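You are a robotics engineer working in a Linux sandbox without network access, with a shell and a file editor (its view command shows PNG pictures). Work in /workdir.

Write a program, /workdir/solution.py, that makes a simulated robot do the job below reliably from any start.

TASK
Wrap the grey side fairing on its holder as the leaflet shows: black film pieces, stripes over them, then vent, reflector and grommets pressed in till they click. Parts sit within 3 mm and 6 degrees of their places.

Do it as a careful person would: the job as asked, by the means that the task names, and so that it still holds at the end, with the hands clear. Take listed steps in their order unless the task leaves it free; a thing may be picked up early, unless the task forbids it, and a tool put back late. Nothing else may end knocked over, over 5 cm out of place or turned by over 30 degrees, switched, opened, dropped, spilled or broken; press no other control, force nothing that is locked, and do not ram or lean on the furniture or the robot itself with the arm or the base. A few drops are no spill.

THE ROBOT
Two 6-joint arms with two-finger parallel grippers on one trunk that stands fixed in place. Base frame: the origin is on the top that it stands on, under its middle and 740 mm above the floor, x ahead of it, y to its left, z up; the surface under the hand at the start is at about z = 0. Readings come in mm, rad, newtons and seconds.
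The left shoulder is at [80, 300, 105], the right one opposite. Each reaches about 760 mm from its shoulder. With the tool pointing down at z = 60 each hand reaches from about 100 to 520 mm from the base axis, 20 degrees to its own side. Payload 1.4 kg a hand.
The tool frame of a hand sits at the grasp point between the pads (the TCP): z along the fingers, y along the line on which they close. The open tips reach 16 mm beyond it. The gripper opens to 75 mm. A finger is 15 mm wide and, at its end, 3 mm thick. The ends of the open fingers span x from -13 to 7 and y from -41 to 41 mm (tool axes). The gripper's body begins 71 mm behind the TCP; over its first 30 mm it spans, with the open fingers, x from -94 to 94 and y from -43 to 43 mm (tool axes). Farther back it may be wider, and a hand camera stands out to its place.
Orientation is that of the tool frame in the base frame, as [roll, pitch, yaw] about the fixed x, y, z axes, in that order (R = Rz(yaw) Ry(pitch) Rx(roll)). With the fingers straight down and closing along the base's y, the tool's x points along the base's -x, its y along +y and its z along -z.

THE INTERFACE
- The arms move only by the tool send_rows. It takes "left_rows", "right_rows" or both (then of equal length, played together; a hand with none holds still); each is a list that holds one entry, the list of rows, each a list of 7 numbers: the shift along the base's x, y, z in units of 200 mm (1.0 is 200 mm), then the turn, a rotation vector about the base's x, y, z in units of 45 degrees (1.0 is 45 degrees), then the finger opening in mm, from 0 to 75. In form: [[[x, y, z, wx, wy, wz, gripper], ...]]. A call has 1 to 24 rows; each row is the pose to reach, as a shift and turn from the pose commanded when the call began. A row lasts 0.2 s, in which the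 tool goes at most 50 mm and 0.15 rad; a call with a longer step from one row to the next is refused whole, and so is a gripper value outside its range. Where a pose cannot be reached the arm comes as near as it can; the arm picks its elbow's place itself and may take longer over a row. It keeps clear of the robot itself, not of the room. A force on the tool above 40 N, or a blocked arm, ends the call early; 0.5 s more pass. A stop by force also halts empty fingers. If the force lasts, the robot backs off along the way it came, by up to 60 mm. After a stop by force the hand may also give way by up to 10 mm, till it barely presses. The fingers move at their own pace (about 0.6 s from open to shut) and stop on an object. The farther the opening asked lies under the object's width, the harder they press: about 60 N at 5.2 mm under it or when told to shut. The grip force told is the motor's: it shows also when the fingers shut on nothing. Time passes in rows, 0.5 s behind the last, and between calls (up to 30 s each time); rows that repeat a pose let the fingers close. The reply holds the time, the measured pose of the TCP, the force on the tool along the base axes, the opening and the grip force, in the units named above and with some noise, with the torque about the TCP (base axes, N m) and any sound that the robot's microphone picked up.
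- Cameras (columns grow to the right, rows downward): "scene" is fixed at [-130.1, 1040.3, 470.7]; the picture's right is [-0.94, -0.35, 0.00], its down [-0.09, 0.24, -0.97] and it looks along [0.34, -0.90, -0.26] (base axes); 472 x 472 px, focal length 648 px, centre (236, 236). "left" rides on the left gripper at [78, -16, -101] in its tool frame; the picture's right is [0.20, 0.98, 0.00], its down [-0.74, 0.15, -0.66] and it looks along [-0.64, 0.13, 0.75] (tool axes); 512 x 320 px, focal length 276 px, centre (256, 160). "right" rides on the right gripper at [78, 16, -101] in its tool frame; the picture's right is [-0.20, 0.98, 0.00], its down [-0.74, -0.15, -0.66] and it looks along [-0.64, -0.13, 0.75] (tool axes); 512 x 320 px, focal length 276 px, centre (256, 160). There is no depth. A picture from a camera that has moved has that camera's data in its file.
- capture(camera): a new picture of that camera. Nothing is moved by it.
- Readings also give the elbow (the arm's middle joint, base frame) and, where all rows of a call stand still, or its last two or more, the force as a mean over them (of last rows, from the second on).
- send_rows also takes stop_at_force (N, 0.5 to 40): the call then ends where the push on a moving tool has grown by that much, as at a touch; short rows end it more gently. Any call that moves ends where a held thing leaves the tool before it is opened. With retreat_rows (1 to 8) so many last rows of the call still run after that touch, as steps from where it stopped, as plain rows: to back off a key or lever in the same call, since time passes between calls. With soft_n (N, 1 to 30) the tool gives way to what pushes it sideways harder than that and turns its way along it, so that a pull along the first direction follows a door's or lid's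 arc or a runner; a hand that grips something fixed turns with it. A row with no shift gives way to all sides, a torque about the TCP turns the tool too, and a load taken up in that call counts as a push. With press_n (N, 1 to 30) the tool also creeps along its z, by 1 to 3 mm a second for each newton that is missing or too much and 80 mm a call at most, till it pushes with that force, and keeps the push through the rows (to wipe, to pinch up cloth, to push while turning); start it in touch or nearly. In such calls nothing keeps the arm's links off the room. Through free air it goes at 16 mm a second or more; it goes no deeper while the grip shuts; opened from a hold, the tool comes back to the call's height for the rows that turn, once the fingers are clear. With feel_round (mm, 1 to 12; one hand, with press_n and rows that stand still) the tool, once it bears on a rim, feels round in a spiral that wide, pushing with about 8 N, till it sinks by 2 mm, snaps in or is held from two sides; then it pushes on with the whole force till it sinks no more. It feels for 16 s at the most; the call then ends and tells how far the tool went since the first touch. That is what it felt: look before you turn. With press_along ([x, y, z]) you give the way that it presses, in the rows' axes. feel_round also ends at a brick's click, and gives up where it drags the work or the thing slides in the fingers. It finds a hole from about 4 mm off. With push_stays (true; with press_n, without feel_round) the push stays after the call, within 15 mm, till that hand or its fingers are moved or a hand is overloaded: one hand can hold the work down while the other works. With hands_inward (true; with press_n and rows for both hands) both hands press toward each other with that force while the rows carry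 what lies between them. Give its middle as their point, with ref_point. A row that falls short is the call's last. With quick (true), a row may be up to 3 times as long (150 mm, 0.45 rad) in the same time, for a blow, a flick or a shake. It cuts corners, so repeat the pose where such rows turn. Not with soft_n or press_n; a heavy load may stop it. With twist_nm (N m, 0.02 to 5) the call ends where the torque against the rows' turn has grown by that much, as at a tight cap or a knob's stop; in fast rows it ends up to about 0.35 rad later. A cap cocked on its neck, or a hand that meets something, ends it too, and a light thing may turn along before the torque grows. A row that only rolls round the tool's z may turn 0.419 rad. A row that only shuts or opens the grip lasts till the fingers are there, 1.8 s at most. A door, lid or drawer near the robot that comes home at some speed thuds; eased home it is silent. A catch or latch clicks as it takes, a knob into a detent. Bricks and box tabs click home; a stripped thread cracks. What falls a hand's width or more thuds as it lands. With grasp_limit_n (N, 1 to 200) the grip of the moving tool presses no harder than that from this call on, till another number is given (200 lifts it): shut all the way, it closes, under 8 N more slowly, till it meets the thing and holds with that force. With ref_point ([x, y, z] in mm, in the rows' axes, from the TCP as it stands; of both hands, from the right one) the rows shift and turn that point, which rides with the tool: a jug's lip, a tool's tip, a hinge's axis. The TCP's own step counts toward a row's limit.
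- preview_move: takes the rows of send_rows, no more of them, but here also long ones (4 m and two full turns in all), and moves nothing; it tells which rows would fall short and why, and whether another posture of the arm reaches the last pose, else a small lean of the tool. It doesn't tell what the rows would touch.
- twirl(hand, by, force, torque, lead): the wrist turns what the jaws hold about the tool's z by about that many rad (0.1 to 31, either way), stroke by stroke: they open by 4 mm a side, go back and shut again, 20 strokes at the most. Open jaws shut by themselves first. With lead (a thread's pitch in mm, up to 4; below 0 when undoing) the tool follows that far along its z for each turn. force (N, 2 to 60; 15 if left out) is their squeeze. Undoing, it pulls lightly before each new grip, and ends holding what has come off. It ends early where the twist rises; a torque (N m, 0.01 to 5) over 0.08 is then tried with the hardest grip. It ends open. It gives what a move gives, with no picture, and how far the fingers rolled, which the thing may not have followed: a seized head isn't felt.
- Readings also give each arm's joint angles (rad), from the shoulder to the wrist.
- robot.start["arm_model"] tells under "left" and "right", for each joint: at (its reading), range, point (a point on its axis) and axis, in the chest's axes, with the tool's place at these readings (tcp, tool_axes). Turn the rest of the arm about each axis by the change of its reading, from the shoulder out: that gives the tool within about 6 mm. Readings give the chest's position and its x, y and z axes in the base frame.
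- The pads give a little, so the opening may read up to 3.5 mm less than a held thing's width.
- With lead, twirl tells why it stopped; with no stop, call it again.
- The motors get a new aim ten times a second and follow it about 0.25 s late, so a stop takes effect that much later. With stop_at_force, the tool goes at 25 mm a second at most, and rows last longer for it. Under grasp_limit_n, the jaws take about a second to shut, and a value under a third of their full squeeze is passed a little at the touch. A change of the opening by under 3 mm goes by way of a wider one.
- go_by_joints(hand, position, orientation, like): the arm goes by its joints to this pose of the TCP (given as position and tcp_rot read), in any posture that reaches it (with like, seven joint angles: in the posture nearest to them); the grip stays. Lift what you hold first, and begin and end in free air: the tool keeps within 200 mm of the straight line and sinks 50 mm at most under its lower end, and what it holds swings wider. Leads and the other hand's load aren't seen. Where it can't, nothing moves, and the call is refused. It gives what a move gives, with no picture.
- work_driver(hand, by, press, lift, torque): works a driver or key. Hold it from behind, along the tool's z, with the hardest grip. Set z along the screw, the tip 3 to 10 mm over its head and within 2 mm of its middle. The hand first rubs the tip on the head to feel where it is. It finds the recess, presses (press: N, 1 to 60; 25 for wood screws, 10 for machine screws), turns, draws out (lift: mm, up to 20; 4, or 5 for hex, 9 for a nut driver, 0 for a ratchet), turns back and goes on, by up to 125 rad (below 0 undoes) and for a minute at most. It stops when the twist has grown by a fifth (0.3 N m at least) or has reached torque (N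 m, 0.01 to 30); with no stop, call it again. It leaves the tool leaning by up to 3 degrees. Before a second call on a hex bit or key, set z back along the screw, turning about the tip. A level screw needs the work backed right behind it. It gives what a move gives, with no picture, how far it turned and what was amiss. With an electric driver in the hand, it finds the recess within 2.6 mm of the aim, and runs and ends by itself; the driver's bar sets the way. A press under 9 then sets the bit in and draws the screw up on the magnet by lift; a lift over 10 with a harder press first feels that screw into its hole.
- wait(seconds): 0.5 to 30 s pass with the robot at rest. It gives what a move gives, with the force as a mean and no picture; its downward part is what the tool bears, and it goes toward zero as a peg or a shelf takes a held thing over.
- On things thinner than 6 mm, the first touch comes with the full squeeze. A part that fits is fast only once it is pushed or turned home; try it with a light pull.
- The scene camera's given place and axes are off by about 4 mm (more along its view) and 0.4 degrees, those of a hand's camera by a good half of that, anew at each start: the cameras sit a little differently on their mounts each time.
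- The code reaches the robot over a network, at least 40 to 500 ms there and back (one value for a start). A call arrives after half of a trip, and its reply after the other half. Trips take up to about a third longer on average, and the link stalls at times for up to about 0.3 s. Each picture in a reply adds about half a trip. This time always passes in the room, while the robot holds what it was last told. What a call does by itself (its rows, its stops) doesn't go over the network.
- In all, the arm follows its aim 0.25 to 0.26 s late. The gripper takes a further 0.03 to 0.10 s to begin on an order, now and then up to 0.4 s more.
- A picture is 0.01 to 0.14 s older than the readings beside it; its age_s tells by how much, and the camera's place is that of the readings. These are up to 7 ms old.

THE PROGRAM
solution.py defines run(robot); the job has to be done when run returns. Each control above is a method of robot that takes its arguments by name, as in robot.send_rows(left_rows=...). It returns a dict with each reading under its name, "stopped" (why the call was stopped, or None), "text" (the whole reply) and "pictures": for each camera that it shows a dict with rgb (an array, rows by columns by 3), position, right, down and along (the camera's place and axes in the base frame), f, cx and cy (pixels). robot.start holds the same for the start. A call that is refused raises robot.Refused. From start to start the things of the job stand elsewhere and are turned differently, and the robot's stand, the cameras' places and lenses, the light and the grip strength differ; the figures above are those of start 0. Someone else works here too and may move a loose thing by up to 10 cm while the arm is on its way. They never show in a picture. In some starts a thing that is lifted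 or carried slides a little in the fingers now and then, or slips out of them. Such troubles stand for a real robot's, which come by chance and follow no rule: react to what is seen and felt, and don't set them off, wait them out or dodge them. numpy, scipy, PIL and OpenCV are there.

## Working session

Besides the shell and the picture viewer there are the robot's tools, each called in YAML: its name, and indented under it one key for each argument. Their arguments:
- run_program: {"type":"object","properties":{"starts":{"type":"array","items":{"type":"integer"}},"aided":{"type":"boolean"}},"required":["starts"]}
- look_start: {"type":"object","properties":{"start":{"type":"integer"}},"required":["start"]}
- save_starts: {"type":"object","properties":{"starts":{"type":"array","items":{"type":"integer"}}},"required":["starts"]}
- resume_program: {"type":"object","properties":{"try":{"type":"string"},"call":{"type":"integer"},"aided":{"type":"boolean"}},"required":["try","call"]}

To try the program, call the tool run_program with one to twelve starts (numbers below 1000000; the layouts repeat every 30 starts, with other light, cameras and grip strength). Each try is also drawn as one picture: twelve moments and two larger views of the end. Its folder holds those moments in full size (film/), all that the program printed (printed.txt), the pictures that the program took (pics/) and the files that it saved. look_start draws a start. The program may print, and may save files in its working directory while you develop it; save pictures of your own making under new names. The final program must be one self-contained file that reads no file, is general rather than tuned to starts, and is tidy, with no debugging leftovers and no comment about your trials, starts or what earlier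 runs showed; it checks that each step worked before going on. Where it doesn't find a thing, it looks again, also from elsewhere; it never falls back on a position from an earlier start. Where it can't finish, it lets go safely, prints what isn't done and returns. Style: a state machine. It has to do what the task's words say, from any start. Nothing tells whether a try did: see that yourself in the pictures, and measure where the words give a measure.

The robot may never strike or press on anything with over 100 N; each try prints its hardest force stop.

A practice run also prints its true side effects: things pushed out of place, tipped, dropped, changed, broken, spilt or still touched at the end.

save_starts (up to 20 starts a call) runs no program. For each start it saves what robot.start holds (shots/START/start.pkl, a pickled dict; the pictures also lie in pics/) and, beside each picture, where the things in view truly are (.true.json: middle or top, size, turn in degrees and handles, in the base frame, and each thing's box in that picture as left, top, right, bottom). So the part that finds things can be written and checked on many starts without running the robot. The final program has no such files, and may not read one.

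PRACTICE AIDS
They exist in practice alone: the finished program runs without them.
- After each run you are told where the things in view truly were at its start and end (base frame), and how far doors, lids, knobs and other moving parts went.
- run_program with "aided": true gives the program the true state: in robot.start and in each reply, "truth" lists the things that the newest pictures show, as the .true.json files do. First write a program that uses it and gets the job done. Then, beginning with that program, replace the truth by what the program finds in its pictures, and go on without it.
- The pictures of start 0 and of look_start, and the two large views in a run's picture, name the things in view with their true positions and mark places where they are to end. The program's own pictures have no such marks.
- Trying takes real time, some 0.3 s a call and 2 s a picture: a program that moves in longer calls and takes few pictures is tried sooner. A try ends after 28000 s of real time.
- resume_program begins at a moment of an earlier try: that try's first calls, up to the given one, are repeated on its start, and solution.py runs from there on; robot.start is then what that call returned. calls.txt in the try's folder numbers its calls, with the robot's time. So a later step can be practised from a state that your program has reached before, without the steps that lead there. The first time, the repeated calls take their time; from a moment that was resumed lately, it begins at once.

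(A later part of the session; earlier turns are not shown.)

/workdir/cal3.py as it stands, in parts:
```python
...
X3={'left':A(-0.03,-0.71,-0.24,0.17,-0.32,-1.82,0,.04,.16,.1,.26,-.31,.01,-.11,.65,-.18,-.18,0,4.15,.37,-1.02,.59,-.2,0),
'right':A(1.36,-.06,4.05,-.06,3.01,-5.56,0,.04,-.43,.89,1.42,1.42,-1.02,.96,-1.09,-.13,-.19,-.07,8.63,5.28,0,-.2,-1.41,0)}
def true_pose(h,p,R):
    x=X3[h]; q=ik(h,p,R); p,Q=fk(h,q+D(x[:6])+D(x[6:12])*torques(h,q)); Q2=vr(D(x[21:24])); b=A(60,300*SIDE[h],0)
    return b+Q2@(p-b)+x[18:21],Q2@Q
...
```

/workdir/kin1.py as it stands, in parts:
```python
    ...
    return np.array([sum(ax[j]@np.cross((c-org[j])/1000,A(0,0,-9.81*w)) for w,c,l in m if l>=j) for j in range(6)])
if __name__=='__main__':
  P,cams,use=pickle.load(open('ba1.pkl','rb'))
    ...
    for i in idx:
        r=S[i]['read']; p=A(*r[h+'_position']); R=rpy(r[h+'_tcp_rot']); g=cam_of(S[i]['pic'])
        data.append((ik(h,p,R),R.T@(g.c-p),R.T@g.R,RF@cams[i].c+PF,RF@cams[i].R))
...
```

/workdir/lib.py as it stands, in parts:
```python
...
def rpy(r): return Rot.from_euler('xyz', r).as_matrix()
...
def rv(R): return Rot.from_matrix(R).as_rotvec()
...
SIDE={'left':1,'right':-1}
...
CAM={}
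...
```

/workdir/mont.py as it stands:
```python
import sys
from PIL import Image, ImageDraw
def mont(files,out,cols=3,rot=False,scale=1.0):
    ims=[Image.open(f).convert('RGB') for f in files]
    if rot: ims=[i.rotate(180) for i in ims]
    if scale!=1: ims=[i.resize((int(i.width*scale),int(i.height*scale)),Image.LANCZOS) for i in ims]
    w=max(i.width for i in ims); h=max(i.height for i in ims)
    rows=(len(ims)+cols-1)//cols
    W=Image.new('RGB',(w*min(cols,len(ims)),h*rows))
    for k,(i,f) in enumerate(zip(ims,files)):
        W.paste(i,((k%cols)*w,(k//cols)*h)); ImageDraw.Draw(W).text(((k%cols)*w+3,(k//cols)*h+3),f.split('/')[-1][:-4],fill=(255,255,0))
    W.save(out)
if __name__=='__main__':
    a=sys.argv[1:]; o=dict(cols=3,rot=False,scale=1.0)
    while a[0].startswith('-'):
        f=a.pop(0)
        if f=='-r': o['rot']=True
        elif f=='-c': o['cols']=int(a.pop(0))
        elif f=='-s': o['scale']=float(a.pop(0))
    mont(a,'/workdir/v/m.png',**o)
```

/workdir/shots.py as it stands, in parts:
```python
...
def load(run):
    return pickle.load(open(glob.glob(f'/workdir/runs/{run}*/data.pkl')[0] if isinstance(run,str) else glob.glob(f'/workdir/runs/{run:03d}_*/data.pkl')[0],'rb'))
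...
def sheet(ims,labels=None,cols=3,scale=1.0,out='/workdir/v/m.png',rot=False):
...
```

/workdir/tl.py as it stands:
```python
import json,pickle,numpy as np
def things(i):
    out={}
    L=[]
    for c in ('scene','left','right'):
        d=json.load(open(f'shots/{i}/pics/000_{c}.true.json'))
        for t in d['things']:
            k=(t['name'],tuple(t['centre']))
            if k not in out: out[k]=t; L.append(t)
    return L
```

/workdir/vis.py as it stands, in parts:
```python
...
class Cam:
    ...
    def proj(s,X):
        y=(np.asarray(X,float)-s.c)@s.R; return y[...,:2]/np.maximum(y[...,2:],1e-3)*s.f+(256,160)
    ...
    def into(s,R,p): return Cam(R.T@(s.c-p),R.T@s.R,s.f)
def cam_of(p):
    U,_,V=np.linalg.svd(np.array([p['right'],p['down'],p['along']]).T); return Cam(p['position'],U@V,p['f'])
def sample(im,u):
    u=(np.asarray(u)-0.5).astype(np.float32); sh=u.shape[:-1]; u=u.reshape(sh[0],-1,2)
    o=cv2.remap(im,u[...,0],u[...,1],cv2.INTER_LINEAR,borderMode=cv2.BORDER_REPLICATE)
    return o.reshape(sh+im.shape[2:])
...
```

```bash
cd /workdir; cut -c1-230 runs/014_start3/log.txt; python3 shots.py 14 -c 5 -s 0.78 -r
```

```text
  >> settled 5 tip [340.8  146.74  33.07] F [-6.4 -0.3 20.7] g 34.3 0.1
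  >> down tip [335.7  146.22  28.96] F [-2.1 -1.7 12.3] g 34.2 0.1
19.9 left cmd [343.39 145.29  26.85] err [-0.09 -0.79  8.35] [-0.18 -0.62  0.27] F [-0.1  0.2  0.6] g 0.0 22.6 
  >> grip tip [345.02 145.1   17.78] F [-0.1  0.2  0.6] g 0.0 22.6
  >> settled 5 tip [244.78  18.46  98.99] F [-1.5  1.2  1. ] g 0.0 22.1
36.1 left cmd [243.4  17.1 118.1] err [ 0.8 -0.2 -2.3] [-0.04 -0.04  0.  ] F [-0.6 -0.6  2.1] g 0.0 22.4 ["left hand out of reach, approached as far as the arm can: row 2 (row 2: the arm would meet the robot's body; short by 0.0 m
  >> press 2 tip [245.59  18.27  96.68] F [-0.6 -0.6  2.1] g 0.0 22.4
37.0 left cmd [244.2  16.9 115.8] err [-0.3 -0.1 -0.1] [-0.04 -0.04 -0.11] F [-1.5  1.3  0.5] g 0.0 22.3 ["left hand out of reach, approached as far as the arm can: row 1 (row 1: the arm would meet the robot's body; short by 0.0 m
  >> press 5 tip [245.29  18.18  96.58] F [-1.5  1.3  0.5] g 0.0 22.3
38.3 left cmd [243.9  16.8 115.7] err [0. 0. 0.] [-0.04 -0.04 -0.11] F [-1.6  0.2  1. ] g 0.0 22.5 ["left hand out of reach, approached as far as the arm can: row 1 (row 1: the arm would meet the robot's body; short by 0.0 mm and 
  >> press 10 tip [245.29  18.18  96.58] F [-1.6  0.2  1. ] g 0.0 22.5
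39.2 left cmd [243.9  16.8 115.7] err [ 0.   0.  -0.1] [-0.04 -0.04 -0.11] F [-1.4  1.   1.2] g 0.0 22.3 ["left hand out of reach, approached as far as the arm can: row 1 (row 1: the arm would meet the robot's body; short by 0.0 m
  >> press 20 tip [245.29  18.18  96.48] F [-1.4  1.   1.2] g 0.0 22.3
40.2 left cmd [243.9  16.8 115.6] err [-0.1  0.1  0. ] [-0.    0.   -0.11] F [-1.9  1.5  0.5] g 0.0 21.9 ["left hand out of reach, approached as far as the arm can: row 1 (row 1: the arm would meet the robot's body; short by 0.0 m
  >> press 30 tip [245.18  18.29  96.48] F [-1.9  1.5  0.5] g 0.0 21.9
41.9 left cmd [243.8  16.9 115.6] err [-0.5  0.2 -0.2] [ 0.08 -0.08 -0.12] F [-2.3  1.   1.3] g 34.0 0.1 
```

View /workdir/v/m.png

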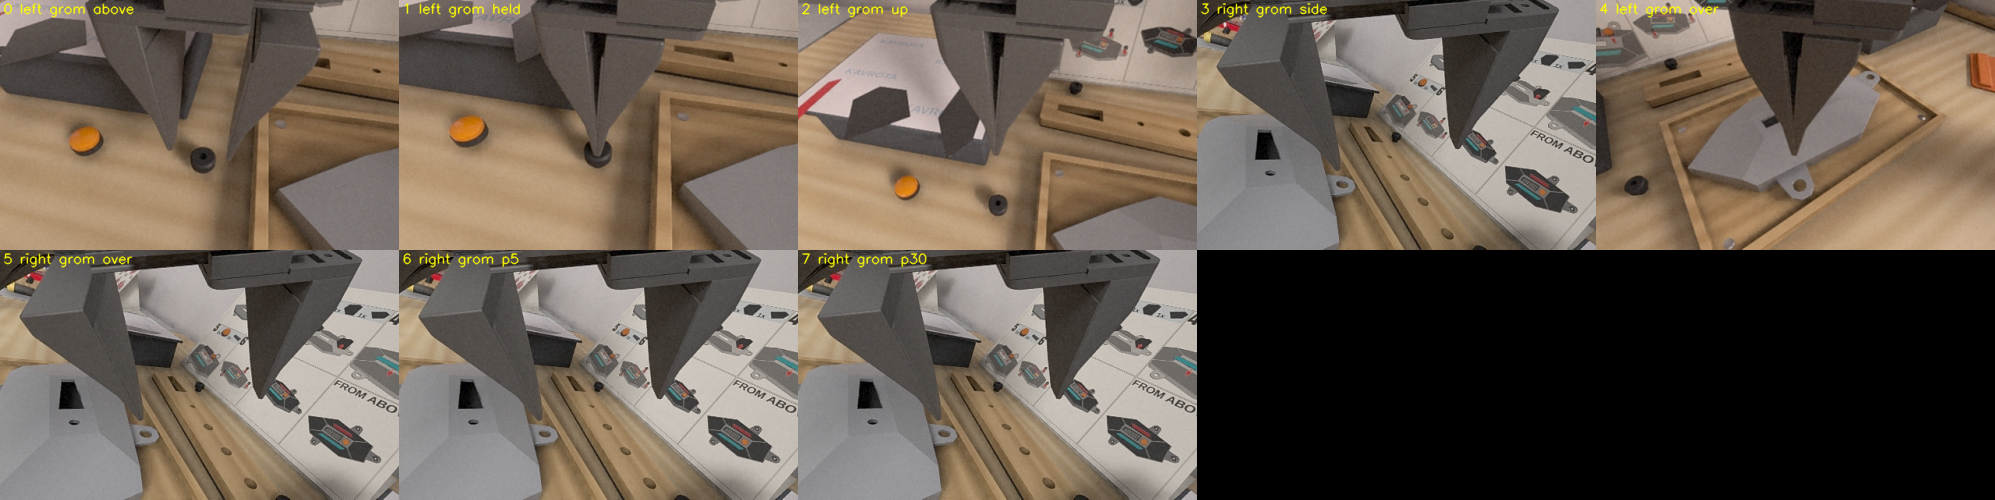

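```bash
cd /workdir; cat > gm.py <<'E'
from cal3 import *; from shots import *
def true_cam(s):
    h=s['cam']; r=s['read']; p=A(*r[h+'_position']); R=rpy(r[h+'_tcp_rot']); g=cam_of(s['pic']); x=X3[h]
    pc,Rc=R.T@(g.c-p),R.T@g.R; P,Q=true_pose(h,p,R)
    return Cam(P+Q@(pc+x[12:15]),Q@vr(D(x[15:18]))@Rc,g.f)
def rect(s,cam,plane,val,sc=2.6,lo=(-130,-260),hi=(130,30)):
    a,z=np.meshgrid(np.arange(lo[0],hi[0],1/sc),np.arange(lo[1],hi[1],1/sc))
    X=np.dstack([a,0*a+val,z]) if plane=='y' else np.dstack([0*a+val,a,z])
    im=gam(sample(s['pic']['rgb'],cam.proj(X)),.55).copy()
    for v in range(-240,130,20):
        c=(0,255,255) if v%100==0 else (0,160,160)
        for w in range(-240,130,20): cv2.circle(im,(int((v-lo[0])*sc),int((w-lo[1])*sc)),1,(0,255,255),-1)
        cv2.putText(im,str(v),(int((v-lo[0])*sc)-12,im.shape[0]-4),0,.38,(255,255,0)); cv2.putText(im,str(v),(0,int((v-lo[1])*sc)+4),0,.38,(255,255,0))
    return im
if __name__=='__main__':
    S=load(12)['shots']; out=[];lab=[]
    for i,pl,val in ((14,'y',None),(10,'y',37.5),(10,'y',-37.5),(11,'x',0),(15,'y',37.5),(15,'y',-37.5)):
        s=S[i]; r=s['read']; P,Q=true_pose('left',A(*r['left_position']),rpy(r['left_tcp_rot'])); c=true_cam(s).into(Q,P)
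        if val is None: val=np.sign(c.c[1])*40
        out.append(rect(s,c,pl,val)); lab.append(f'{i} {pl}={val} cam {c.c.round()}')
    sheet(out,lab,cols=3)
E
python3 gm.py
```

```text
(no output)
```

View /workdir/v/m.png

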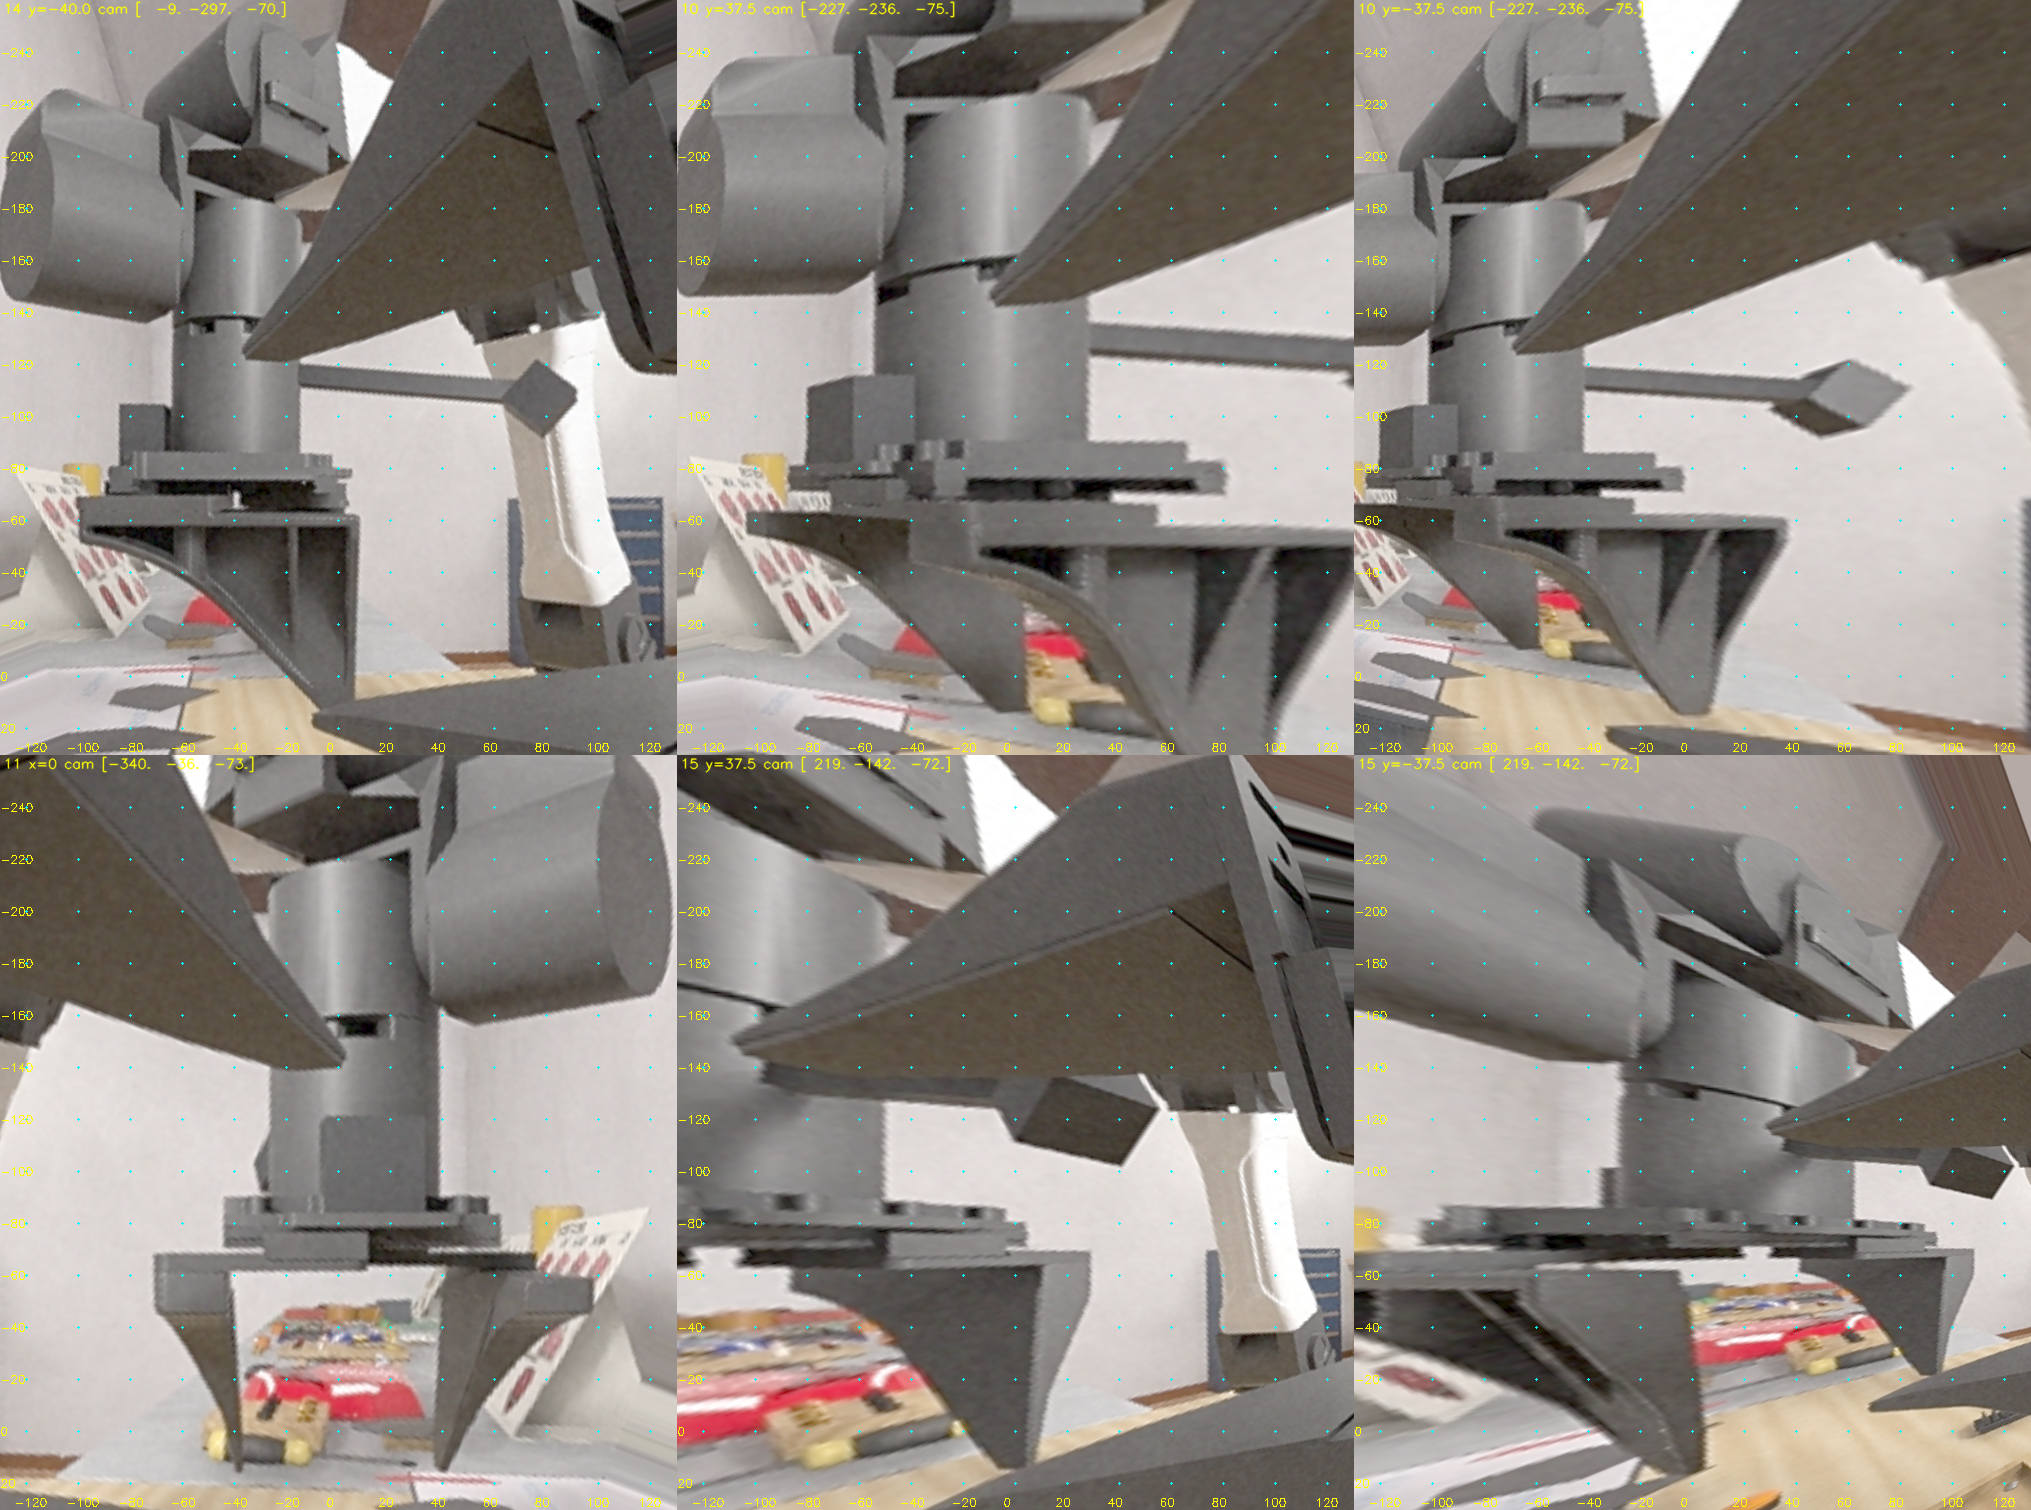

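```bash
cd /workdir
python3 - <<'E'
from tl import *
from collections import defaultdict
d=defaultdict(list)
for i in range(30):
    T=things(i); f=[t for t in T if 'grey side' in t['name']]
    if not f: print(i,'no fairing'); continue
    c=np.array(f[0]['centre']); row=f"{i:2d} F({c[0]:.0f},{c[1]:.0f})"
    for t in T:
        r=np.array(t['centre'])-c*[1,1,0]
        if any(k in t['name'] for k in ('liner block','board','squeegee')): row+=f" {t['name'].split()[-1][:3]}({r[0]:.0f},{r[1]:.0f},{t['yaw']:.0f})"
        elif not any(k in t['name'] for k in ('film','stripe','grommet','reflector','vent','grey side')): d[t['name'],tuple(t['size'])].append((int(r[0]),int(r[1]),int(r[2]),int(t['yaw'])))
    print(row)
for k,v in d.items(): print(k,sorted(set(v)))
E
python3 mont.py -c 5 -s 0.8 $(for i in 1 2 4 6 9 12 17 21 24 28; do cp shots/$i/pics/000_scene.png /tmp/S$i.png; echo /tmp/S$i.png; done)
```

```text
0 no fairing
1 no fairing
 2 F(318,-41) blo(117,301,-96) blo(136,-333,-85) squ(-65,-257,-106)
 3 F(318,-41) blo(141,311,-90) blo(141,-289,-90) squ(-81,-317,-59)
 4 F(318,-41) blo(124,-292,-91) blo(142,288,-86) squ(-57,-254,-92)
 5 F(318,-91) blo(95,364,-79) blo(119,-303,-91) squ(-106,-218,-84) boa(157,11,-90)
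 6 F(318,-41) blo(123,-290,-96) blo(150,362,-85) squ(-61,-290,-100)
7 no fairing
8 no fairing
9 no fairing
10 F(318,-91) blo(120,352,-87) blo(121,-289,-92) squ(-103,-238,-99) boa(157,13,-88)
11 F(318,-41) blo(132,-276,-88) blo(134,371,-68) squ(-123,-308,-103)
12 no fairing
13 no fairing
14 F(318,-41) blo(108,342,-103) blo(106,-289,-92) squ(-59,-326,-77)
15 F(318,-141) blo(141,311,-90) blo(125,-330,-95) boa(157,11,-90)
16 F(318,-91) blo(123,295,-87) blo(147,-272,-87) squ(-108,-283,-87) boa(157,11,-90)
17 no fairing
18 F(318,-41) blo(136,291,-79) blo(118,-330,-96) squ(-87,-228,-112)
19 F(318,-41) blo(151,334,-89) blo(124,-326,-93)
20 F(268,-141) blo(154,357,-88) blo(153,-297,-88) boa(157,11,-90)
21 no fairing
22 F(318,-91) blo(57,377,-97) blo(141,-289,-90) squ(-34,-278,-91) boa(157,11,-90)
23 no fairing
24 F(318,-141) blo(146,326,-95) blo(125,-306,-87) boa(157,11,-90) squ(-152,-277,-108)
25 F(318,-41) blo(41,393,-54) blo(135,-300,-94) squ(-97,-286,-112)
26 no fairing
27 no fairing
28 no fairing
29 no fairing
('stepped side panel', (6.0, 146.0, 117.0)) [(76, -524, 64, -90), (76, -479, 64, -90)]
('slotted rack', (124.0, 274.0, 18.0)) [(67, -524, 9, -90)]
('side fairing leaflet', (420.0, 193.0, 265.0)) [(351, 11, 133, -90)]
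```

View /workdir/v/m.png

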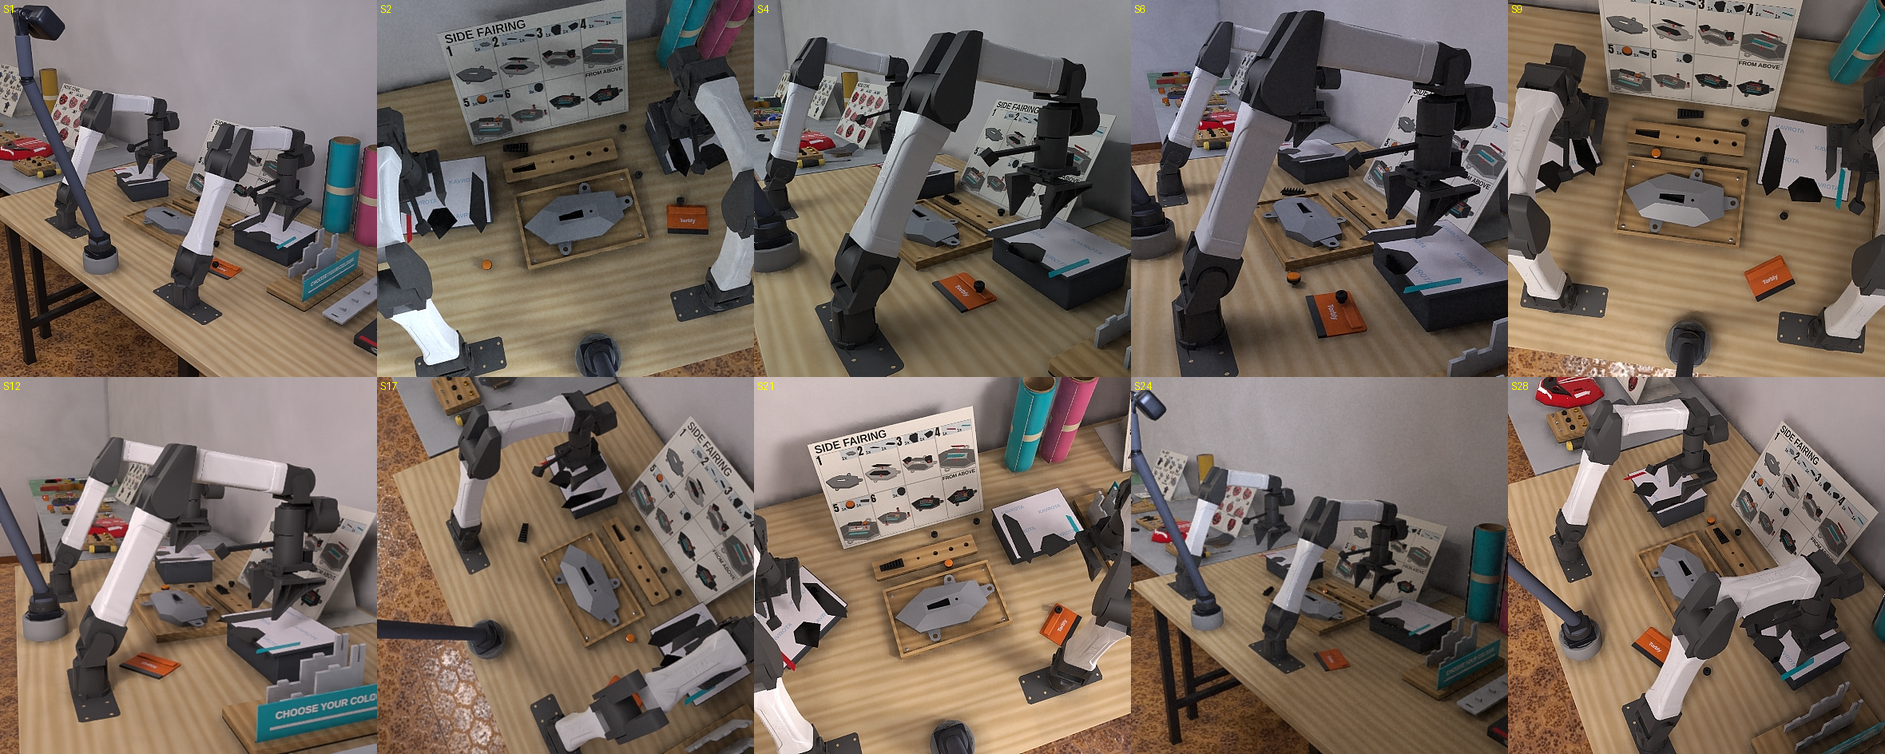

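```bash
cd /workdir; python3 - <<'E'
from vis import *; from shots import *
import pickle
for h in SIDE:
  rows=[]
  for i in range(30):
    s=pickle.load(open(f'shots/{i}/start.pkl','rb')); p=s['pictures'][h]; im=cv2.GaussianBlur(p['rgb'].astype(np.float32),(0,0),1.2)
    R=rpy(s[h+'_tcp_rot']); c=cam_of(p); pc=R.T@(c.c-s[h+'_position']); w=np.degrees(rv(CAM[h][1].T@R.T@c.R))
    fx=(345,375) if h=='left' else (140,170); fx2=(70,110) if h=='left' else (405,445)
    fin=np.median(np.vstack([im[240:270,fx[0]+20:fx[1]+20].reshape(-1,3),im[215:240,fx2[0]:fx2[1]].reshape(-1,3)]),0) if h=='left' else np.median(np.vstack([im[240:270,fx[0]-20:fx[1]-20].reshape(-1,3),im[215:240,fx2[0]:fx2[1]].reshape(-1,3)]),0)
    warm=np.log((im[...,0]+3)/(im[...,2]+3)); g=np.log((im[...,0]+3)/(im[...,1]+3)); lum=im.mean(2)
    wood=np.median(im[(warm>0.38)&(g<0.5)],0); m=(abs(warm)<.3)&(lum>wood.mean()*1.15); wh=np.median(im[m],0) if m.sum()>500 else wood*np.nan
    f=lambda c:(c.mean(),np.log(c[0]/c[2]),np.log(c[0]/c[1]))
    rows.append([*f(fin),*f(wood),*f(wh),*pc,*w,p['f']])
  rows=np.array(rows); print(h)
  for k in (np.nanmin,np.nanmedian,np.nanmax): print(k(rows,0))
  print('wood-finger',np.percentile(rows[:,4]-rows[:,1],[0,50,100]),np.percentile(rows[:,5]-rows[:,2],[0,50,100]),'white-finger',np.nanpercentile(rows[:,7]-rows[:,1],[0,50,100]),'finger/wood',np.percentile(rows[:,0]/rows[:,3],[0,50,100]))
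print(s.keys(), s['text'][:600])
E
```

```text
left
[  32.91   -0.03    0.03   75.51    0.43    0.15  103.8    -0.07    0.01   76.93  -17.24 -100.38   -0.09    0.05   -0.25  275.6 ]
[  50.85    0.08    0.06  107.95    0.49    0.2   161.48   -0.      0.05   77.9   -16.   -100.11   -0.      0.14   -0.14  275.6 ]
[ 79.62   0.24   0.14 146.     0.63   0.28 239.77   0.15   0.12  79.31 -14.88 -99.87   0.13   0.27   0.04 275.6 ]
wood-finger [0.35 0.4  0.52] [0.1  0.13 0.19] white-finger [-0.13 -0.08 -0.04] finger/wood [0.38 0.46 0.68]
right
[  41.21   -0.08   -0.03   63.03    0.46    0.15  134.25   -0.1    -0.01   77.07   15.1  -100.6    -0.12   -0.24    0.03  275.6 ]
[  54.21    0.1     0.08   95.73    0.52    0.21  158.87    0.03    0.05   77.92   16.57 -100.39    0.01   -0.14    0.11  275.6 ]
[  70.86    0.21    0.14  142.88    0.61    0.26  205.73    0.13    0.1    79.26   17.26 -100.06    0.18   -0.05    0.26  275.6 ]
wood-finger [0.37 0.43 0.61] [0.11 0.14 0.22] white-finger [-0.13 -0.08  0.12] finger/wood [0.42 0.58 0.93]
dict_keys(['stopped', 'text', 't', 'left_position', 'left_tcp_rot', 'left_ft_force', 'left_moment', 'left_opening', 'left_gripper_force', 'left_joint angles', 'left_elbow', 'right_position', 'right_tcp_rot', 'right_ft_force', 'right_moment', 'right_opening', 'right_gripper_force', 'right_joint angles', 'right_elbow', 'chest position', 'chest axes', 'pictures', 'arm_model']) t: 0.0
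left_position: [397.1, 297.0, 117.9]
left_tcp_rot: [-3.138, -0.021, -3.14]
left_ft_force: [0.7, 0.6, -0.8]
left_moment: [0.01, -0.01, 0.0]
left_opening: 75.0
left_gripper_force: 0.0
left_joint angles: [0.007, 0.447, 0.0, 1.307, 1.407, 1.567, 0.009]
left_elbow: [194.0, 299.0, 342.9]
right_position: [242.3, -494.8, 123.5]
right_tcp_rot: [-3.131, 0.0, 3.136]
right_ft_force: [0.0, 0.1, 0.4]
right_moment: [0.0, -0.01, 0.02]
right_opening: 75.0
right_gripper_force: 0.0
right_joint angles: [-0.707, 0.094, 0.0, 1.733, 1.307, 1.578, -0.702]
right_elbow: [94.1, -329.0, 367.8]
chest position: [0.0
```

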